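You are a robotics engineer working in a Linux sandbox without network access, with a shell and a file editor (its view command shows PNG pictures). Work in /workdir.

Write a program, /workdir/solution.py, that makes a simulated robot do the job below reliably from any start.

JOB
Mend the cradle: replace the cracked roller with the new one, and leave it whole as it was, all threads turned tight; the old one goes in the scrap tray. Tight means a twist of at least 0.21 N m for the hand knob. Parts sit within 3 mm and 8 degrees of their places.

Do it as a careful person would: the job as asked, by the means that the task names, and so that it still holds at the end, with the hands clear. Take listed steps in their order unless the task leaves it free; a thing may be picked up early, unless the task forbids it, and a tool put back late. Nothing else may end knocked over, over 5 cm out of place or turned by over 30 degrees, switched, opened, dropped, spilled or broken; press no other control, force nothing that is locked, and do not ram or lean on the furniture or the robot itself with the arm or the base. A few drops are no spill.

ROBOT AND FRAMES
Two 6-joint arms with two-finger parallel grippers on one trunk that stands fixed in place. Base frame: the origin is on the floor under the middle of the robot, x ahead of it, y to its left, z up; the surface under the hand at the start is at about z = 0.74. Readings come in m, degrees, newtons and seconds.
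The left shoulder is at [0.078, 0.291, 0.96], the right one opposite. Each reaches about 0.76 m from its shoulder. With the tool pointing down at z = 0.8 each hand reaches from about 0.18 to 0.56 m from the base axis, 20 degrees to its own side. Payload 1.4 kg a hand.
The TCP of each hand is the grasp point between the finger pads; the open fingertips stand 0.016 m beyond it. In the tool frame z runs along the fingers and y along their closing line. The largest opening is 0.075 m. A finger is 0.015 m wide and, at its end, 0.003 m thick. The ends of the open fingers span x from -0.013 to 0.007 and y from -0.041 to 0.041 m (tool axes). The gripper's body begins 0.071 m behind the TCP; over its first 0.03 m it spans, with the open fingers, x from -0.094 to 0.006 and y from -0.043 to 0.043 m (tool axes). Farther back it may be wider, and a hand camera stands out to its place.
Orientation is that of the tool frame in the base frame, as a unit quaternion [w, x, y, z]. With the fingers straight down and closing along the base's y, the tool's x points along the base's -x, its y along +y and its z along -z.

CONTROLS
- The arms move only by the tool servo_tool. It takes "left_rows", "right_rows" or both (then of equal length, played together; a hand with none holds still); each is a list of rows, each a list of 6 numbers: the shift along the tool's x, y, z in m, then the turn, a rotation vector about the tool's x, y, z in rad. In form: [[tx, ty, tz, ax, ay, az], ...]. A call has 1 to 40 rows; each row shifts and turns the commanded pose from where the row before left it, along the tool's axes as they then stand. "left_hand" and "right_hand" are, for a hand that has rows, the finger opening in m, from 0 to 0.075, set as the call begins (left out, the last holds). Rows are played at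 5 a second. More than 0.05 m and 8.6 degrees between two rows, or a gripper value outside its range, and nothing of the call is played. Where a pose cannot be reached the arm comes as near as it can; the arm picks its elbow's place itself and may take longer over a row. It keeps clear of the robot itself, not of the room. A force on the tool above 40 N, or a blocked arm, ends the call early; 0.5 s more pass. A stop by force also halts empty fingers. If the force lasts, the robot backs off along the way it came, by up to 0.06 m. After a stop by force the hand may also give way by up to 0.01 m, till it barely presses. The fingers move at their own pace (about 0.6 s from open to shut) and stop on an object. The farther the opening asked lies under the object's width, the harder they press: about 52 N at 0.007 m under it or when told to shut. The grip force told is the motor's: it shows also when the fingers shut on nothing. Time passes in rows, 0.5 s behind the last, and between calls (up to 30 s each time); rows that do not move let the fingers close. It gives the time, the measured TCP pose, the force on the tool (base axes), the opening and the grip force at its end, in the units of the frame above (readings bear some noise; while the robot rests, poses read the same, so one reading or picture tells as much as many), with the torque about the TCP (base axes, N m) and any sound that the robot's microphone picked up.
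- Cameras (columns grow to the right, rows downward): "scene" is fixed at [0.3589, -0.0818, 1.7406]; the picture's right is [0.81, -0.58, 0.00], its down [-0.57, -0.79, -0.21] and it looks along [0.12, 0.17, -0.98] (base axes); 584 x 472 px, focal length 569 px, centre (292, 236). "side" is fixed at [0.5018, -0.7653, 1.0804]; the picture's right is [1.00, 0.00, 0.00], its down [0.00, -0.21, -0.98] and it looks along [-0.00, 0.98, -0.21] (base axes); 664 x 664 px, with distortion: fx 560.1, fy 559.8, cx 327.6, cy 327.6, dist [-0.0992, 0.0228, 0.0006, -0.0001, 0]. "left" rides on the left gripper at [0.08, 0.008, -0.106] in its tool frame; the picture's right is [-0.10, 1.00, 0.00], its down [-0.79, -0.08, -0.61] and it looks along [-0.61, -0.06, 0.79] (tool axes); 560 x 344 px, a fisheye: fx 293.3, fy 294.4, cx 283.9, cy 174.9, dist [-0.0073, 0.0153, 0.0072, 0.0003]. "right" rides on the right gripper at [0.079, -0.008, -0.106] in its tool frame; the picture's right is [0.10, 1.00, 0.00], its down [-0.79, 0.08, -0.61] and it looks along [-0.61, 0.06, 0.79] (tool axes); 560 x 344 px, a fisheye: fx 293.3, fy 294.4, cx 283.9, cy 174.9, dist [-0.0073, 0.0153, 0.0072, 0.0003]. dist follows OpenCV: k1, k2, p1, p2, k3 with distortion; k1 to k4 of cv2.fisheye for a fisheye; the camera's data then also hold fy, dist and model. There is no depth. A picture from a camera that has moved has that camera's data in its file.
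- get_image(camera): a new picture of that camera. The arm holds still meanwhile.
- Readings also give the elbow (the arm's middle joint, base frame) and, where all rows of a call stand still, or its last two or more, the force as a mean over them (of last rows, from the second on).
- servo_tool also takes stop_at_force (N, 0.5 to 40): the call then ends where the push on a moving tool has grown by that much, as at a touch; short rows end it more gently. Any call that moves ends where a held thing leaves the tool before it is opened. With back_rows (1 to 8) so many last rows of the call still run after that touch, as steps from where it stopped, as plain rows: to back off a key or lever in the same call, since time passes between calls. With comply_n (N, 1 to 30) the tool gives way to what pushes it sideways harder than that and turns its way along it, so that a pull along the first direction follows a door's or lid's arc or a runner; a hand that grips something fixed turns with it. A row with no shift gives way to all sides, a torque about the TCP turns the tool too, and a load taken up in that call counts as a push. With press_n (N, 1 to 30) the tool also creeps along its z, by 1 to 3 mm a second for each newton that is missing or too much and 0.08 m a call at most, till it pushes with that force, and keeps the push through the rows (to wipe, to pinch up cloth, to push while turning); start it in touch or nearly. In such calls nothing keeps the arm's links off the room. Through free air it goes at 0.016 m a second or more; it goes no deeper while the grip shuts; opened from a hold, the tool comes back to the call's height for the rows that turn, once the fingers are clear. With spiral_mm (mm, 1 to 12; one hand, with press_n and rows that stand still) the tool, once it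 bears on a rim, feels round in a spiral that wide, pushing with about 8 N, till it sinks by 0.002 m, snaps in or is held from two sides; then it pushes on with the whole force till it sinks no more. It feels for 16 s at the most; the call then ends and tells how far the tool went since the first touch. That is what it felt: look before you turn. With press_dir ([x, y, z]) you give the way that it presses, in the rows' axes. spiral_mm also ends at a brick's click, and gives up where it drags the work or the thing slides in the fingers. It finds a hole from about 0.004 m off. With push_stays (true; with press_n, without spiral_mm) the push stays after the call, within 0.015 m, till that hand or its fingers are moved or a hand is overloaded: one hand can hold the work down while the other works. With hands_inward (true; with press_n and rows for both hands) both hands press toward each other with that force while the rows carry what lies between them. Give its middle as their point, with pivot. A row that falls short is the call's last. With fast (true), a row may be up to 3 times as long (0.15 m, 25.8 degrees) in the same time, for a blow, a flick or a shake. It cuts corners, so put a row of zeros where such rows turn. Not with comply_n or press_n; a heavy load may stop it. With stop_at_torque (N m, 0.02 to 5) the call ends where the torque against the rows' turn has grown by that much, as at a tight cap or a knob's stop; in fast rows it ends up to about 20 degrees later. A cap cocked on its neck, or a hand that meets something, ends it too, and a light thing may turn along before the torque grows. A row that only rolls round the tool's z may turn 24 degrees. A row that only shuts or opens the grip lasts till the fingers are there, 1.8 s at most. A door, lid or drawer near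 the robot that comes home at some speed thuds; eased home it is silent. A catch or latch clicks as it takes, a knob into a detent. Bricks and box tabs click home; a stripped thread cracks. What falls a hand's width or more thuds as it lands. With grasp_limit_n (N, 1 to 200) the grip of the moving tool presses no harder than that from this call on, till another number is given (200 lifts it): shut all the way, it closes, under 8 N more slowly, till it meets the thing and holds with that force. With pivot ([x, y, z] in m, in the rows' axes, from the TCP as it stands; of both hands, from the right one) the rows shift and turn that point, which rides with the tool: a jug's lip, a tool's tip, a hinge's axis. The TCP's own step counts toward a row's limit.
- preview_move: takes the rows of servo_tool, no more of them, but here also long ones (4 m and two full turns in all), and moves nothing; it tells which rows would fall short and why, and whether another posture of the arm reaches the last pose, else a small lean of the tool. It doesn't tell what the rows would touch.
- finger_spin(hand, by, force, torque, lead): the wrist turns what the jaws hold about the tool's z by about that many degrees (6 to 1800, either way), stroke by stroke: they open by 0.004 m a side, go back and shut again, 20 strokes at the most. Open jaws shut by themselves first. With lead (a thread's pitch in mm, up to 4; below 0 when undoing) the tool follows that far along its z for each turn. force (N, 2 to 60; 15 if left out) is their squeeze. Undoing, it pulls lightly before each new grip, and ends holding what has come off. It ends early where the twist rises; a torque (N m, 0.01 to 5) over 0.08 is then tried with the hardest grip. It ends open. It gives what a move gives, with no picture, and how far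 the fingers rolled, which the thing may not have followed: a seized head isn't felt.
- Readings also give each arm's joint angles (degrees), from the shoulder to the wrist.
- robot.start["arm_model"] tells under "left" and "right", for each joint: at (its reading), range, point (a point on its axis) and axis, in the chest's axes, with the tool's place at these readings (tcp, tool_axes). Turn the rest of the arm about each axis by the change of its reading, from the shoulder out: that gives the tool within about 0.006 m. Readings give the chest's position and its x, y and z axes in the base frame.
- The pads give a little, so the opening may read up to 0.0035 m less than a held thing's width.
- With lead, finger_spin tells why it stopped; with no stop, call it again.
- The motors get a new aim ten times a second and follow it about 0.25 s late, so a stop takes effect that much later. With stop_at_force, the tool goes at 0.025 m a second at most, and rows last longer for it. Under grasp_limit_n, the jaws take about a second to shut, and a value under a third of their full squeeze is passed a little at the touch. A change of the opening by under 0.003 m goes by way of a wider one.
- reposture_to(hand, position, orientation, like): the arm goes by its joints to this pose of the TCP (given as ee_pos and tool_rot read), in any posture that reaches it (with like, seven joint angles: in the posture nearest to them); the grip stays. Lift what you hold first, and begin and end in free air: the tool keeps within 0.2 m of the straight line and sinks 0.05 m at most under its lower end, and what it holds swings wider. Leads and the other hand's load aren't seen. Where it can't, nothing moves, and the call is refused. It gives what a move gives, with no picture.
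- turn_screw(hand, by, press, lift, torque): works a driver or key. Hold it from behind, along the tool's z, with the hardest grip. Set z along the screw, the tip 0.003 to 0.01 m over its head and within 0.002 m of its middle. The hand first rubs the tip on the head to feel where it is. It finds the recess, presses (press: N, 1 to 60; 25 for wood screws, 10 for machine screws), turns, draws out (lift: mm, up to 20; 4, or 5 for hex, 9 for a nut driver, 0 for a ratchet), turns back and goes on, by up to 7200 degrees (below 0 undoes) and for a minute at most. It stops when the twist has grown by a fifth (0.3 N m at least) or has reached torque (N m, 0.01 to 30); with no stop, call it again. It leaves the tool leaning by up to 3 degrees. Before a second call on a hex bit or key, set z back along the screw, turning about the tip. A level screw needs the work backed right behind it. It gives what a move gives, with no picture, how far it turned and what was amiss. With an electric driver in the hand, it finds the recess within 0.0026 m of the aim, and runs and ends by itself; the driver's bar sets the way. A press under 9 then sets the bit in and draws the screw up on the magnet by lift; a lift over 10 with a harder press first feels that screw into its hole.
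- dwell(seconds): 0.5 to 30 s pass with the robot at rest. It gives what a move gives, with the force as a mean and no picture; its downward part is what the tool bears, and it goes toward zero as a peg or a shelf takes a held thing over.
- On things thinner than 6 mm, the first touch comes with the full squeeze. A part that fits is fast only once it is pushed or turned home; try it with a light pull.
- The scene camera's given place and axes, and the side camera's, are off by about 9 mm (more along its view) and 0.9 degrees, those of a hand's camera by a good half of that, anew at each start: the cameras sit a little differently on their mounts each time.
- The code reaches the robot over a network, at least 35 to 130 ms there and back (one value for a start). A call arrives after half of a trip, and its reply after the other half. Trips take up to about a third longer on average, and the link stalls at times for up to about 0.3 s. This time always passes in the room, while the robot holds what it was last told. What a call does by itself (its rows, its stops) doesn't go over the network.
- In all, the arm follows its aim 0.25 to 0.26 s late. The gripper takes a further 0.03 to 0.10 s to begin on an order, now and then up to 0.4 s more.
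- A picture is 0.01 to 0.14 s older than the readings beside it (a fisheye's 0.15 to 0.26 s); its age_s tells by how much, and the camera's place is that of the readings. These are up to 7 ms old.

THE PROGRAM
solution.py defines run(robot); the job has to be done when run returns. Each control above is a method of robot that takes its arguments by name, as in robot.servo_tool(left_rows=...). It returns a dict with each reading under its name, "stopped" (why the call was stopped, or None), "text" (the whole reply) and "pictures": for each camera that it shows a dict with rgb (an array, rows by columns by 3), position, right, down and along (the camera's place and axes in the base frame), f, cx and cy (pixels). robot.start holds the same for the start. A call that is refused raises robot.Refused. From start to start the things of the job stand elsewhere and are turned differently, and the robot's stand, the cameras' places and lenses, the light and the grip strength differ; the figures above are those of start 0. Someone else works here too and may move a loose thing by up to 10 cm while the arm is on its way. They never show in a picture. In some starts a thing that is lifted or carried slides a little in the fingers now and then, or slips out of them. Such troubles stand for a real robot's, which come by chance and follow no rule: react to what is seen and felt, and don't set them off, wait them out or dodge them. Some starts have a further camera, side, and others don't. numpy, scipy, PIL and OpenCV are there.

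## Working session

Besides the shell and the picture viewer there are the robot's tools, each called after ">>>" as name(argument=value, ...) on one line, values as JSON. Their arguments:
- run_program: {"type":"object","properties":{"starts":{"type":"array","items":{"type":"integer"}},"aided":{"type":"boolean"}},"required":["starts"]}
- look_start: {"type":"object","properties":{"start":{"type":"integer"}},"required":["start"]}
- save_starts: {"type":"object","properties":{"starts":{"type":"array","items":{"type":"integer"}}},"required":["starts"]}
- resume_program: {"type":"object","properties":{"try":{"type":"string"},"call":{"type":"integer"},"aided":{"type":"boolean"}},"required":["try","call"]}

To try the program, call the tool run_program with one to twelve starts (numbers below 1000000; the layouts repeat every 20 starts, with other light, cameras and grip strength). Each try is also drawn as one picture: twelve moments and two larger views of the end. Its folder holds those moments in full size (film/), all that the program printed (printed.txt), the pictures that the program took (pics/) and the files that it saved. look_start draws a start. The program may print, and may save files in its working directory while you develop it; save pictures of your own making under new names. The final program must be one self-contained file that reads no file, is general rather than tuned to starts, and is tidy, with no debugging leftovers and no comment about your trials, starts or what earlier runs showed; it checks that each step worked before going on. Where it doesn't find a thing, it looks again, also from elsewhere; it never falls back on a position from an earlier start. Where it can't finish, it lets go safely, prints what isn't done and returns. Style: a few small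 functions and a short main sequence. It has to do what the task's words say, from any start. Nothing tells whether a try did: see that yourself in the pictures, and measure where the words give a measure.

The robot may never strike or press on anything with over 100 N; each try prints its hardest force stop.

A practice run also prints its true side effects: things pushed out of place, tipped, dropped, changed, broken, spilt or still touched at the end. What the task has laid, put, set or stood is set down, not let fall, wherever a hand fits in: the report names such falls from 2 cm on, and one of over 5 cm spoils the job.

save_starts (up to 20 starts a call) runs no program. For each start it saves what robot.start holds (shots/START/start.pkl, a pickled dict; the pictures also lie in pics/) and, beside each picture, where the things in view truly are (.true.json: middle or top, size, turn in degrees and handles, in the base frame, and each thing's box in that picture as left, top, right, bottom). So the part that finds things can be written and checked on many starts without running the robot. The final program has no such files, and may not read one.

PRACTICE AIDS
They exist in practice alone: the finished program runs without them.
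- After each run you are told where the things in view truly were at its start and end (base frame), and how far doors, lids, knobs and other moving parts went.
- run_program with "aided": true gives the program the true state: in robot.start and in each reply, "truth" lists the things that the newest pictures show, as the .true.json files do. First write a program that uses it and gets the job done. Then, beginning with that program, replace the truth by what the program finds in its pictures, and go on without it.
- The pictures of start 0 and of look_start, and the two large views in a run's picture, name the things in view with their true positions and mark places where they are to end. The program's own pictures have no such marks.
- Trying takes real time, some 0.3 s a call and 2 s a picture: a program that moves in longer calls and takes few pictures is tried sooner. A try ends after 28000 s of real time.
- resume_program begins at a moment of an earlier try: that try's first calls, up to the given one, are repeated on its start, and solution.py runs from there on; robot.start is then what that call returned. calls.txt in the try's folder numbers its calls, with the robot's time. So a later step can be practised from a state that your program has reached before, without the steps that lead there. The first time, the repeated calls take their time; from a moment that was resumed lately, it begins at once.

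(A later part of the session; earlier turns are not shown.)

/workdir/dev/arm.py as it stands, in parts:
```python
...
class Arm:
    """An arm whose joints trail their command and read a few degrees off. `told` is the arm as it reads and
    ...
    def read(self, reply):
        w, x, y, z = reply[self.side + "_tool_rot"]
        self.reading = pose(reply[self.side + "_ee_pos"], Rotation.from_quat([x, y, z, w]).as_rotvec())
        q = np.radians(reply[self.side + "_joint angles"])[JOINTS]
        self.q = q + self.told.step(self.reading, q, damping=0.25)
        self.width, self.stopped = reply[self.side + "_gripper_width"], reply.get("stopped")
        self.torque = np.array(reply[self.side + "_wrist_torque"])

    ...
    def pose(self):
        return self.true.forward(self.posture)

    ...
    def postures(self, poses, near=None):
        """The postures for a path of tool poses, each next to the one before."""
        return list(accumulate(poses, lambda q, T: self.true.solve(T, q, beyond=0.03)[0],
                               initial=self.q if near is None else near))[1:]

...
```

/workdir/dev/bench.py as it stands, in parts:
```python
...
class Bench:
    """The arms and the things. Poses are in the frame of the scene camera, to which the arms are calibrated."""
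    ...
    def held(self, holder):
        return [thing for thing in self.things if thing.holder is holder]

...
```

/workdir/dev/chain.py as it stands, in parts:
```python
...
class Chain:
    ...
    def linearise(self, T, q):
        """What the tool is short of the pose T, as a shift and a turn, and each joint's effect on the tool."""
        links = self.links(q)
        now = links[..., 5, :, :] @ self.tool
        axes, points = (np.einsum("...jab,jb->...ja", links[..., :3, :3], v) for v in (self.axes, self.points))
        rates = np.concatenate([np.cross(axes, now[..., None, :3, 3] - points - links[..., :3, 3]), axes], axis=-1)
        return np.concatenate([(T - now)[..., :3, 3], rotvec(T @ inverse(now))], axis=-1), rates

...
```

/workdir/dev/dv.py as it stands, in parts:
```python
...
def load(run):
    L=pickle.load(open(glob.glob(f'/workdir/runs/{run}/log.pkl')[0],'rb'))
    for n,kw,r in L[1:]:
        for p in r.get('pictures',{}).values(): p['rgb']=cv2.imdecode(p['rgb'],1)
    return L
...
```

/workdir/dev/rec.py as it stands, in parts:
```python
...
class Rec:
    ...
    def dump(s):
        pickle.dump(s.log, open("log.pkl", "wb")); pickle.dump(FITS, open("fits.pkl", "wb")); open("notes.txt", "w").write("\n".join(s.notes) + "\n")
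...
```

View /workdir/v/a.png

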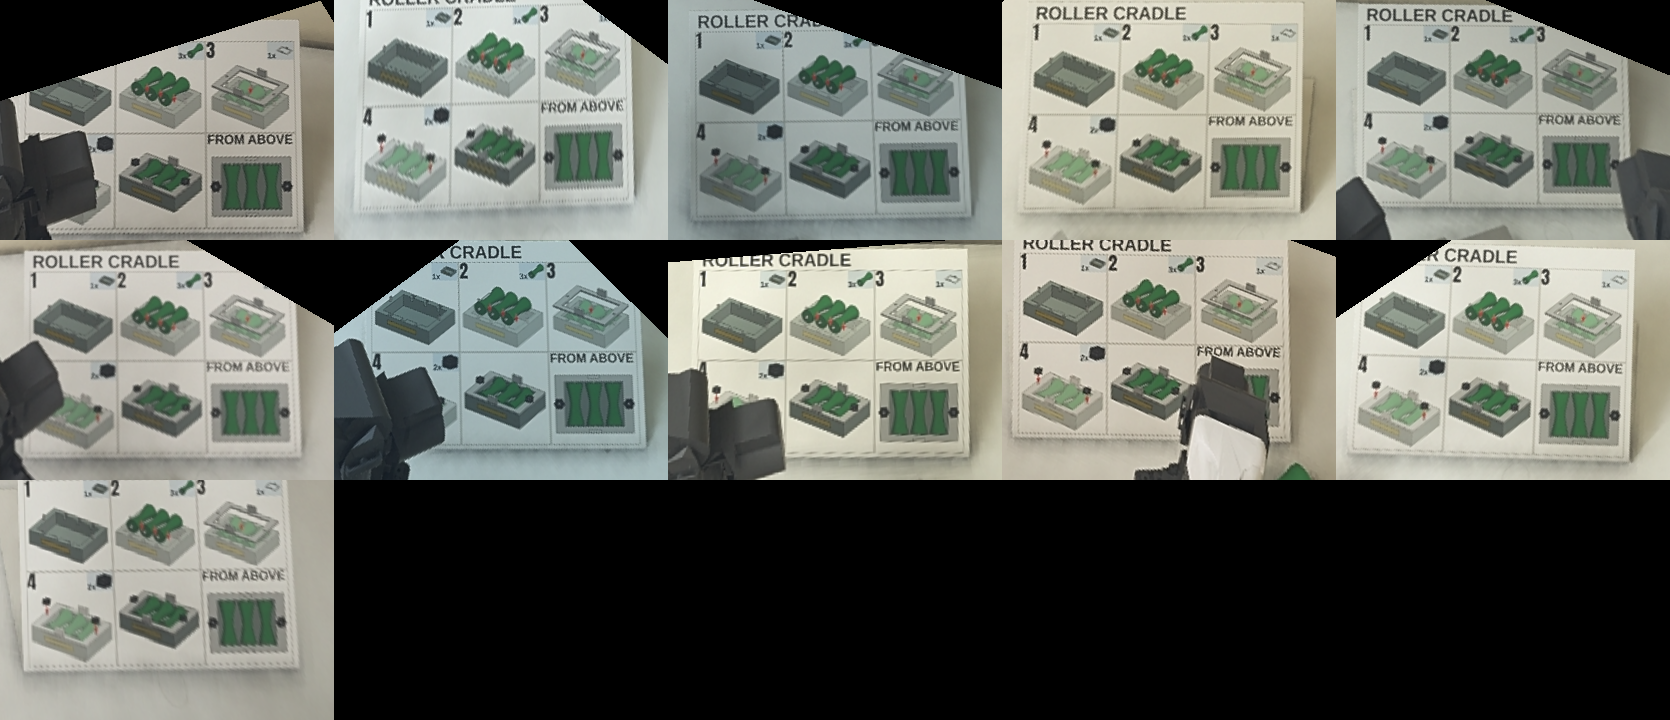

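```bash
cd /workdir/dev; cat t14.py; python - <<'EOF'
import pickle,cv2,glob
S=pickle.load(open('/workdir/dev/parked.pkl','rb')); print({k:(type(v),len(v)) for k,v in S.items()}); print(type(S[0][1]))
for i,run in ((6,'012_start6'),(16,'012_start16'),(11,'009_start11'),(15,'006_start15')):
    L=pickle.load(open(f'/workdir/runs/{run}/log.pkl','rb'))
    print(run,[(k) for k,(n,kw,r) in enumerate(L) if k and kw.get('camera')=='scene'][:3])
EOF
```

```text
exec(open('/workdir/dev/dry.py').read().split("os.chdir('/tmp'); ims")[0])
os.chdir('/tmp'); ims=[]
def job(robot):
    b=Bench(robot); attempt(b,get_ready); IM()[b.kept]=IM()[b.kept]*[1,.6,1]
    for t in things(robot,'roller leaflet'):
        cv2.polylines(IM(),[np.array(cells(apply(shift(*t['centre'])@yawed(t['yaw']),np.c_[rectangle(.21,.096),np.zeros(4)]))).T[:,::-1].astype(np.int32)],True,(0,160,0),1)
for i in sorted(S):
    F=Fake(i); im=None; F.start['pictures']['scene']=S[i][0]
    run(F); N=open('notes.txt').read().split('\n'); print(i,[x.split('] ')[1].strip()[:44] for x in N if 'plan ' in x or 'find ' in x])
    ims.append(cv2.putText(IM()[::-1,::-1][20:260,60:420].copy(),str(i),(3,14),0,.5,(0,0,255),1))
grid(ims,5 if len(ims)>12 else 4)
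{0: (<class 'tuple'>, 2), 1: (<class 'tuple'>, 2), 10: (<class 'tuple'>, 2), 12: (<class 'tuple'>, 2), 17: (<class 'tuple'>, 2), 19: (<class 'tuple'>, 2), 2: (<class 'tuple'>, 2), 3: (<class 'tuple'>, 2), 4: (<class 'tuple'>, 2), 5: (<class 'tuple'>, 2), 7: (<class 'tuple'>, 2), 9: (<class 'tuple'>, 2)}
<class 'list'>
012_start6 [3, 33, 314]
012_start16 [3, 254, 324]
009_start11 [3]Traceback (most recent call last):
  File "<stdin>", line 5, in <module>
ValueError: not enough values to unpack (expected 3, got 2)
```

```bash
cd /workdir/dev; awk -F'[][ ]' '$2>=217 && $2<=262' /workdir/runs/012_start6/notes.txt | cut -c1-150; for r in 10 4 16 6; do grep land /workdir/runs/012_start$r/notes.txt | wc -l; done
```

```text
[217 540s]    hand keeper frame 0.85 178 [-0.23 -0.8   2.69  0.15 -0.25  0.04]
[217 540s]    lifted | truth-me [ -9. -13.] yaw 1 foot 0.745 tilt 4
[217 540s]    plan put the keeper frame there 0.0
[217 540s]    travel right [866.13 100.    24.22] [ 509.74 -188.31  868.52]
[219 548s]    hand keeper frame 0.83 179 [ 2.25 -0.18  4.84 -0.87 -2.07 -0.16]
[219 548s]    look cradle 0.96 342 [-3.16 -0.89  2.16 -0.12  0.23  0.11]
[220 550s]       land [ 1.01 -1.42 -1.81  0.11 -0.91  0.08] q3 71
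[221 550s]    hand keeper frame 0.71 179 [ 0.29  0.18  0.74  0.29 -0.02 -0.22]
[221 550s]    look cradle 0.96 247 [ 1.29  0.02  0.12 -0.06 -0.39 -0.07]
[222 552s]       land [ 0.72 -0.28 -2.85 -0.03 -0.29  0.12] q3 71
[223 555s]       land [ 0.53  0.05 -2.62 -0.27 -0.24  0.08] q3 71
[224 557s]       land [ 0.86 -0.08 -2.32 -0.14 -0.35 -0.03] q3 71
[225 559s]       land [ 3.88  0.24 -0.73 -0.08 -0.89 -0.1 ] q3 70
[226 562s]       land [ 2.16  0.19 -1.83 -0.06 -0.64 -0.03] q3 71
[227 564s]       land [ 4.21  1.12  1.36  0.17 -1.16 -0.01] q3 70
[227 564s]    above [ 5.    1.25 23.84  0.17 -1.16 -0.01] true [ 5.4 -2.8 23. ] yaw 0 tilt 2
[228 565s]       sink 3.4
[229 566s]       sink 2.0
[229 566s]    down 19.1 true [ 6.  -0.9 19. ] yaw 0 tilt 1
[231 572s]       sink -0.0
[231 572s]    wiggled 19.6 true [ 4.8 -1.5 19. ] yaw 0 tilt 1
[232 572s]    hand keeper frame 0.85 180 [-0.34  0.01  0.01  0.47  0.78  0.06]
[232 572s]    look cradle 0.94 311 [ 1.5   0.37  0.3  -0.4   0.33 -0.13]
[232 572s]    seen 19.9
[234 575s]       land [ 3.04  0.11 -1.27  0.13 -0.59 -0.06] q3 70
[235 578s]       land [ 3.52  1.18 -0.41  0.05 -0.94  0.27] q3 70
[236 580s]       land [ 3.15  0.    0.42  0.16 -0.7  -0.26] q3 70
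[237 582s]       land [ 3.14  0.17  0.01  0.19 -1.07  0.07] q3 70
[238 582s]    hand keeper frame 0.83 180 [-0.7   0.08  0.78 -0.15  0.12  0.05]
[238 582s]    look cradle 0.88 317 [ 0.1   0.29 -0.26  0.42  0.13 -0.08]
[239 585s]       land [ 4.68 -0.06  0.85 -0.02 -1.17 -0.18] q3 69
[240 587s]       land [ 4.28  0.16 -1.69  0.21 -1.   -0.05] q3 70
[241 590s]       land [ 5.1  -0.17  0.5   0.22 -1.1   0.04] q3 69
[242 592s]       land [ 1.99  0.45 -2.15 -0.05 -0.5  -0.09] q3 70
[243 594s]       land [ 3.46  1.02 -0.12  0.05 -0.93 -0.17] q3 70
[244 596s]       land [ 4.43 -0.64  0.38  0.1  -1.15  0.04] q3 69
[244 596s]    above [ 5.24 -0.62 22.91  0.1  -1.15  0.04] true [ 4.8 -4.7 22. ] yaw 0 tilt 2
[245 597s]       sink 2.4
[246 598s]       sink 2.7
[247 599s]       sink 1.7
[247 599s]    down 16.7 true [ 5.1 -3.8 19. ] yaw 0 tilt 0
[249 606s]       sink -0.1
[249 606s]    wiggled 18.4 true [ 3.5 -5.3 19. ] yaw 0 tilt 1
[250 606s]    hand keeper frame 0.76 180 [-0.3   0.01 -0.83  0.69  0.87  0.12]
[250 606s]    look cradle 0.85 303 [ 0.33 -0.34 -0.1  -0.41 -0.47  0.03]
[250 606s]    seen 20.2
[252 609s]       land [ 2.24  1.5  -1.1   0.71 -0.42  0.37] q3 72
[253 609s]    hand keeper frame 0.54 180 [-2.48  0.3  -2.47 -0.23  2.84 -0.05]
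[253 609s]    look cradle 0.91 317 [-0.45  0.17  0.74  0.17  0.31 -0.01]
[254 611s]       land [ 1.82  2.21  3.87  0.84 -0.45  0.13] q3 72
[255 613s]       land [ 1.23  2.08  2.78  0.46 -0.32  0.02] q3 72
[256 616s]       land [-0.24  0.05  0.92  0.35  0.01 -0.08] q3 72
[256 616s]    above [-0.28  0.36 24.78  0.35  0.01 -0.08] true [ 9.5  0.1 22. ] yaw 0 tilt 2
[257 617s]       sink 4.5
[258 618s]       sink 0.5
[258 618s]    down 20.6 true [10.1  2.  19. ] yaw 0 tilt 0
[260 624s]       sink 0.1
[260 624s]    wiggled 21.1 true [ 8.8  1.3 19. ] yaw -1 tilt 0
[261 624s]    hand keeper frame 0.72 181 [ 0.99 -0.23  1.28  0.13  1.57 -0.04]
[261 624s]    look cradle 0.95 246 [-1.21 -1.12 -0.19  0.09 -0.04  0.13]
[261 624s]    seen 20.1
139
111
91
155
```

```bash
cd /workdir/dev; cat > t18.py <<'EOF'
exec(open('/workdir/dev/ih.py').read())
REPLAY=(sys.argv[1],10**6); a,b=int(sys.argv[2]),int(sys.argv[3])
class No:
    start=None
    class Refused(Exception): pass
class Done(BaseException): pass
_f=Arm.follow
def follow(s,postures,**k):
    q0=s.q.copy(); _f(s,postures,**k)
    if a<=REC.n<=b and len(postures)>=6:
        d=np.degrees; print(REC.n,'runup',d(postures[-1]-postures[-5]).round(2),'miss',d(s.posture-postures[-1]).round(2),'aim-q',d(s.aim-s.q).round(2),'off',d(s.offset).round(2),'q',d(s.q).round())
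    if REC.n>b: raise Done
Arm.follow=follow
try: run(No())
except Done: pass
EOF
python t18.py 012_start6 219 256
```

```text
220 runup [ 0.4   0.44  0.4  -0.59  1.12  1.  ] miss [-0.15 -0.83  1.95 -2.2   0.14 -0.33] aim-q [ 0.61  1.78 -0.5   0.99  0.58  1.05] off [ 0.06 -0.76  0.25  0.31 -0.35 -0.27] q [ 7. 46. 71. 63. 89. 77.]
222 runup [ 0.4   0.44  0.4  -0.59  1.12  1.  ] miss [-0.03  0.06  0.6  -0.94  0.08 -0.14] aim-q [ 0.58  1.32 -0.25  1.07  0.55  1.06] off [ 0.15 -0.34 -0.78  1.52 -0.44 -0.07] q [ 8. 46. 71. 63. 89. 77.]
223 runup [ 0.4   0.44  0.4  -0.59  1.12  1.  ] miss [ 0.15  0.06  0.49 -0.73  0.33  0.04] aim-q [ 0.47  1.26 -0.46  1.08  0.28  0.98] off [ 0.16 -0.4  -1.1   1.72 -0.48  0.01] q [ 8. 46. 71. 63. 89. 77.]
224 runup [ 0.4   0.44  0.4  -0.59  1.12  1.  ] miss [ 0.04 -0.03  0.59 -0.87  0.19  0.08] aim-q [ 0.45  1.29 -0.82  1.2   0.2   0.92] off [ 0.08 -0.46 -1.35  1.72 -0.68 -0.01] q [ 8. 45. 71. 63. 89. 77.]
225 runup [ 0.4   0.44  0.4  -0.59  1.12  1.  ] miss [ 0.04  0.05  0.05 -0.97  0.19  0.14] aim-q [ 0.42  1.2  -0.61  1.29  0.09  0.82] off [ 0.05 -0.47 -1.67  1.72 -0.8  -0.05] q [ 8. 46. 70. 63. 89. 77.]
226 runup [ 0.4   0.44  0.4  -0.59  1.12  1.  ] miss [ 0.05 -0.04  0.49 -1.06  0.15  0.08] aim-q [ 0.39  1.25 -1.04  1.38  0.01  0.8 ] off [ 0.03 -0.51 -1.67  1.72 -0.91 -0.13] q [ 8. 45. 71. 63. 89. 77.]
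227 runup [ 0.4   0.44  0.4  -0.59  1.12  1.  ] miss [ 0.08 -0.24  0.11 -1.03 -0.04  0.08] aim-q [ 0.34  1.45 -0.72  1.35  0.09  0.75] off [-0.   -0.51 -1.72  1.72 -1.   -0.18] q [ 8. 45. 70. 63. 89. 77.]
230 runup [ 0.5   0.1  -0.17  0.05 -0.    0.5 ] miss [-0.19 -0.19 -0.61  0.62  0.21 -0.1 ] aim-q [ 0.54 -1.94 -0.01 -0.2  -0.21  0.88] off [-0.05 -0.39 -1.72  1.72 -0.98 -0.22] q [ 7. 46. 71. 63. 89. 78.]
234 runup [ 0.4   0.45  0.4  -0.59  1.11  1.  ] miss [-0.05  0.22 -0.05 -0.74 -0.05 -0.  ] aim-q [ 0.4   1.14 -0.56  1.09  0.12  0.78] off [-0.05 -0.39 -1.72  1.72 -0.98 -0.22] q [ 8. 46. 70. 63. 90. 78.]
235 runup [ 0.4   0.45  0.4  -0.59  1.11  1.  ] miss [ 0.18  0.02  0.05 -0.98  0.08 -0.16] aim-q [ 0.26  1.19 -0.62  1.31  0.03  0.93] off [-0.02 -0.52 -1.67  1.72 -0.95 -0.22] q [ 8. 46. 70. 63. 90. 78.]
236 runup [ 0.4   0.45  0.4  -0.59  1.11  1.  ] miss [-0.08 -0.02 -0.05 -0.63 -0.06  0.18] aim-q [ 0.35  1.2  -0.53  0.99  0.11  0.7 ] off [-0.13 -0.55 -1.68  1.72 -1.   -0.13] q [ 8. 46. 70. 63. 90. 78.]
237 runup [ 0.4   0.45  0.4  -0.59  1.11  1.  ] miss [-0.05 -0.32  0.57 -1.31 -0.05 -0.12] aim-q [ 0.36  1.5  -1.07  1.6   0.14  0.89] off [-0.08 -0.55 -1.63  1.72 -0.96 -0.24] q [ 8. 45. 70. 63. 90. 78.]
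239 runup [ 0.4   0.45  0.4  -0.58  1.12  1.  ] miss [-0.04 -0.14 -0.02 -1.01  0.13  0.11] aim-q [ 0.38  1.48 -0.6   1.33  0.    0.73] off [-0.06 -0.39 -1.72  1.72 -0.93 -0.16] q [ 8. 46. 69. 63. 90. 78.]
240 runup [ 0.4   0.45  0.4  -0.58  1.12  1.  ] miss [-0.09  0.1   0.22 -1.33 -0.13 -0.07] aim-q [ 0.45  1.32 -0.79  1.62  0.16  0.85] off [-0.03 -0.32 -1.68  1.72 -1.01 -0.23] q [ 8. 46. 70. 63. 90. 78.]
241 runup [ 0.4   0.45  0.4  -0.58  1.12  1.  ] miss [-0.14  0.1  -0.3  -0.91 -0.13 -0.22] aim-q [ 0.56  1.24 -0.32  1.24  0.24  1.03] off [ 0.02 -0.4  -1.72  1.72 -0.94 -0.18] q [ 8. 46. 69. 64. 90. 78.]
242 runup [ 0.4   0.45  0.4  -0.58  1.12  1.  ] miss [ 0.08  0.09  0.31 -0.9   0.07  0.11] aim-q [ 0.45  1.18 -0.73  1.23  0.13  0.84] off [ 0.1  -0.46 -1.53  1.72 -0.86 -0.06] q [ 8. 46. 70. 64. 90. 78.]
243 runup [ 0.4   0.45  0.4  -0.58  1.12  1.  ] miss [ 0.12 -0.12  0.19 -1.02  0.02  0.23] aim-q [ 0.38  1.31 -0.77  1.34  0.13  0.67] off [ 0.06 -0.54 -1.69  1.72 -0.9  -0.12] q [ 8. 46. 70. 63. 90. 78.]
244 runup [ 0.4   0.45  0.4  -0.58  1.12  1.  ] miss [-0.14 -0.13  0.1  -1.12 -0.01 -0.22] aim-q [ 0.53  1.38 -0.71  1.43  0.14  0.97] off [-0.02 -0.48 -1.72  1.72 -0.92 -0.25] q [ 8. 46. 69. 63. 90. 78.]
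248 runup [ 0.5   0.11 -0.19  0.07 -0.    0.5 ] miss [-0.12 -0.33 -0.76  0.69  0.16 -0.17] aim-q [ 0.59 -1.85  0.14 -0.27 -0.1   1.05] off [ 0.07 -0.42 -1.72  1.72 -0.92 -0.12] q [ 8. 46. 69. 63. 90. 78.]
252 runup [ 0.4   0.46  0.4  -0.59  1.11  1.  ] miss [-0.08  0.28 -0.09 -0.64 -0.66 -0.46] aim-q [ 0.55  1.05 -0.53  1.    0.8   1.34] off [ 0.07 -0.42 -1.72  1.72 -0.92 -0.12] q [ 8. 45. 72. 62. 90. 78.]
254 runup [ 0.4   0.48  0.4  -0.59  1.09  1.  ] miss [-0.04 -0.28 -0.33  0.   -0.78 -0.16] aim-q [ 0.55  1.41 -0.22  0.42  1.3   1.31] off [ 0.11 -0.6  -1.65  1.72 -0.52  0.15] q [10. 44. 72. 62. 93. 79.]
255 runup [ 0.4   0.48  0.4  -0.59  1.09  1.  ] miss [ 0.13 -0.2  -0.27  0.06 -0.41  0.08] aim-q [ 0.45  1.49 -0.09  0.36  1.4   1.17] off [ 0.13 -0.43 -1.46  1.72 -0.06  0.24] q [10. 44. 72. 62. 93. 80.]
256 runup [ 0.4   0.48  0.4  -0.59  1.09  1.  ] miss [-0.12 -0.2   0.15 -0.03 -0.35 -0.03] aim-q [ 0.57  1.61 -0.35  0.42  1.58  1.22] off [ 0.05 -0.3  -1.3   1.69  0.18  0.19] q [10. 44. 72. 62. 93. 79.]
```

```bash
cd /workdir/dev; cat > m1.py <<'EOF'
exec(open('/workdir/dev/ih.py').read())
class No:
    start=None
    class Refused(Exception): pass
os.chdir('/tmp')
REPLAY=(sys.argv[1],10**6); D=[]
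_f=Arm.follow; B=[]
_i=Bench.__init__
def init(s,r): _i(s,r); B.append(s)
Bench.__init__=init
def follow(s,postures,**k):
    _f(s,postures,**k); r=REC.last
    l=B[0].held(s); free=len(postures)>=6 and np.allclose(postures[-1],postures[-2]) and not s.stopped
    rates=s.told.linearise(np.eye(4),s.q)[1]
    D.append(dict(n=REC.n,side=s.side,q=s.q,lag=s.aim-s.q,rates=rates,W=np.r_[r[s.side+'_wrist_force'],r[s.side+'_wrist_torque']],load=l[0].name if l else None,
      arm=(s.pose@l[0].at)[:3,3]-s.pose[:3,3] if l else np.zeros(3),land=free and abs(np.degrees(postures[-1]-postures[-5])[0]-.4)<.01,dirn=np.sign(postures[-1]-postures[max(-5,-len(postures))]),lead=s.lead,stopped=s.stopped,open=s.opening))
Arm.follow=follow
run(No()); pickle.dump(D,open(f'/workdir/runs/{sys.argv[1]}/mech.pkl','wb'))
EOF
export OMP_NUM_THREADS=1; (python m1.py 012_start10 >/dev/null; python m1.py 012_start4 >/dev/null) & (python m1.py 012_start6 >/dev/null; python m1.py 012_start16 >/dev/null); wait
cat > m2.py <<'EOF'
import pickle,numpy as np
np.set_printoptions(precision=2,suppress=True,linewidth=200)
for r in (10,4,6,16):
    D=pickle.load(open(f'/workdir/runs/012_start{r}/mech.pkl','rb'))
    for side in ('left','right'):
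        d=[x for x in D if x['side']==side and not x['stopped']]
        if len(d)<40: continue
        tau=-np.array([x['rates']@x['W'] for x in d]); lag=np.array([x['lag'] for x in d])
        K=[np.polyfit(lag[:,j],tau[:,j],1) for j in range(6)]
        print(r,side,len(d),'K',np.array(K)[:,0],'res',np.array([np.std(tau[:,j]-np.polyval(K[j],lag[:,j])) for j in range(6)]))
        for load in (None,'hand knob','new roller','cracked roller','keeper frame'):
            e=[x for x in d if x['load']==load and x['land']]
            if len(e)>1:
                ex=np.array([x['lag']-x['dirn']*x['lead'] for x in e]); g=np.array([x['rates']@np.r_[0,0,9.81,np.cross(x['arm'],[0,0,9.81])] for x in e])
                print('    ',load,len(e),'extra deg',np.degrees(np.median(ex,0)),'sd',np.degrees(ex.std(0)),'g/kg',np.median(g,0))
EOF
python m2.py
```

```text
10 right 292 K [ 5.11 10.02 16.27  5.56  2.89 -0.22] res [0.23 0.56 0.61 0.38 0.15 0.08]
     None 77 extra deg [ 0.36 -0.26 -0.13 -0.01  0.08  0.19] sd [0.79 0.8  1.03 0.4  0.15 0.95] g/kg [ 0.   -2.12 -1.9   0.12 -0.25  0.  ]
     hand knob 13 extra deg [ 0.81 -1.57  0.99  0.15  0.23  2.8 ] sd [0.33 0.68 0.7  0.25 0.12 1.4 ] g/kg [ 0.   -2.   -1.86  0.14  0.41 -0.01]
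     new roller 7 extra deg [ 0.76 -0.56 -0.24  0.32  0.02  0.44] sd [0.04 0.21 0.12 0.47 0.19 0.14] g/kg [ 0.   -2.12 -1.52  0.27 -0.06 -0.01]
     cracked roller 2 extra deg [ 0.37 -0.33 -1.4   0.41 -0.14 -0.06] sd [0.02 0.17 0.29 0.34 0.04 0.06] g/kg [ 0.   -4.58 -2.37 -0.02 -0.43  0.05]
     keeper frame 40 extra deg [ 0.67 -0.77  0.15  0.57 -0.73  0.51] sd [0.19 0.39 0.39 0.88 0.66 0.33] g/kg [ 0.   -2.04 -1.48  0.63 -0.5   0.04]
4 left 242 K [ 14.87   5.19  30.73 -14.92   0.12   1.27] res [0.34 0.85 0.69 0.59 0.13 0.12]
     None 75 extra deg [ 0.13 -0.03 -0.63 -0.02 -0.12 -0.09] sd [0.22 0.43 0.72 0.46 0.19 1.  ] g/kg [ 0.   -3.59 -1.97  0.06 -0.24  0.01]
     hand knob 16 extra deg [ 0.47 -0.44 -0.09 -0.4  -0.18  0.  ] sd [0.17 0.56 0.68 0.56 0.14 0.79] g/kg [ 0.   -4.07 -2.25  0.04  0.19 -0.02]
     keeper frame 6 extra deg [ 0.43 -1.23 -0.12  0.22 -0.87  0.25] sd [0.12 0.49 0.64 0.25 0.28 0.15] g/kg [ 0.   -3.83 -1.81  0.62 -0.59 -0.01]
6 right 280 K [20.8  17.4  37.78  0.14  3.43 -1.28] res [0.25 1.03 0.58 0.48 0.13 0.07]
     None 44 extra deg [ 0.15 -0.2  -0.58  0.66 -0.16 -0.34] sd [0.07 0.24 0.28 0.25 0.13 0.13] g/kg [ 0.   -3.7  -2.29 -0.12 -0.38  0.01]
     hand knob 2 extra deg [ 0.31 -0.22 -0.64  0.51  0.03 -0.07] sd [0.01 0.   0.1  0.2  0.06 0.03] g/kg [ 0.   -4.46 -2.32 -0.04 -0.39  0.01]
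     new roller 10 extra deg [ 0.19  1.87  0.13 -2.82  0.23 -1.  ] sd [0.08 0.7  0.49 0.35 0.15 0.25] g/kg [ 0.   -3.5  -2.38 -0.4   0.02 -0.01]
     keeper frame 98 extra deg [ 0.19 -0.58 -1.42  2.35 -0.57 -0.21] sd [0.14 0.2  0.32 0.51 0.51 0.19] g/kg [ 0.   -3.51 -1.67  0.75 -0.27 -0.  ]
16 right 208 K [18.4  12.31 31.31  5.9   2.16 -0.39] res [0.28 0.85 0.59 0.57 0.13 0.12]
     None 42 extra deg [ 0.18 -0.11 -0.87  0.93 -0.09 -0.23] sd [0.08 0.2  0.48 0.4  0.12 0.14] g/kg [ 0.   -4.08 -2.05  0.03 -0.23 -0.01]
     hand knob 2 extra deg [ 0.14 -0.32 -0.74  1.04 -0.09 -0.14] sd [0.18 0.11 0.1  0.35 0.09 0.26] g/kg [ 0.   -3.04 -1.61  0.22 -0.04 -0.01]
     new roller 44 extra deg [ 0.32 -0.6  -0.96  0.78 -0.01 -0.23] sd [0.23 0.57 0.33 1.01 0.56 0.23] g/kg [ 0.   -3.58 -2.4  -0.56  0.4  -0.01]
     keeper frame 2 extra deg [ 0.41 -0.95 -0.52  0.49 -0.4   0.32] sd [0.01 0.16 0.04 0.12 0.04 0.09] g/kg [ 0.   -4.83 -2.43 -0.   -0.8  -0.03]
```

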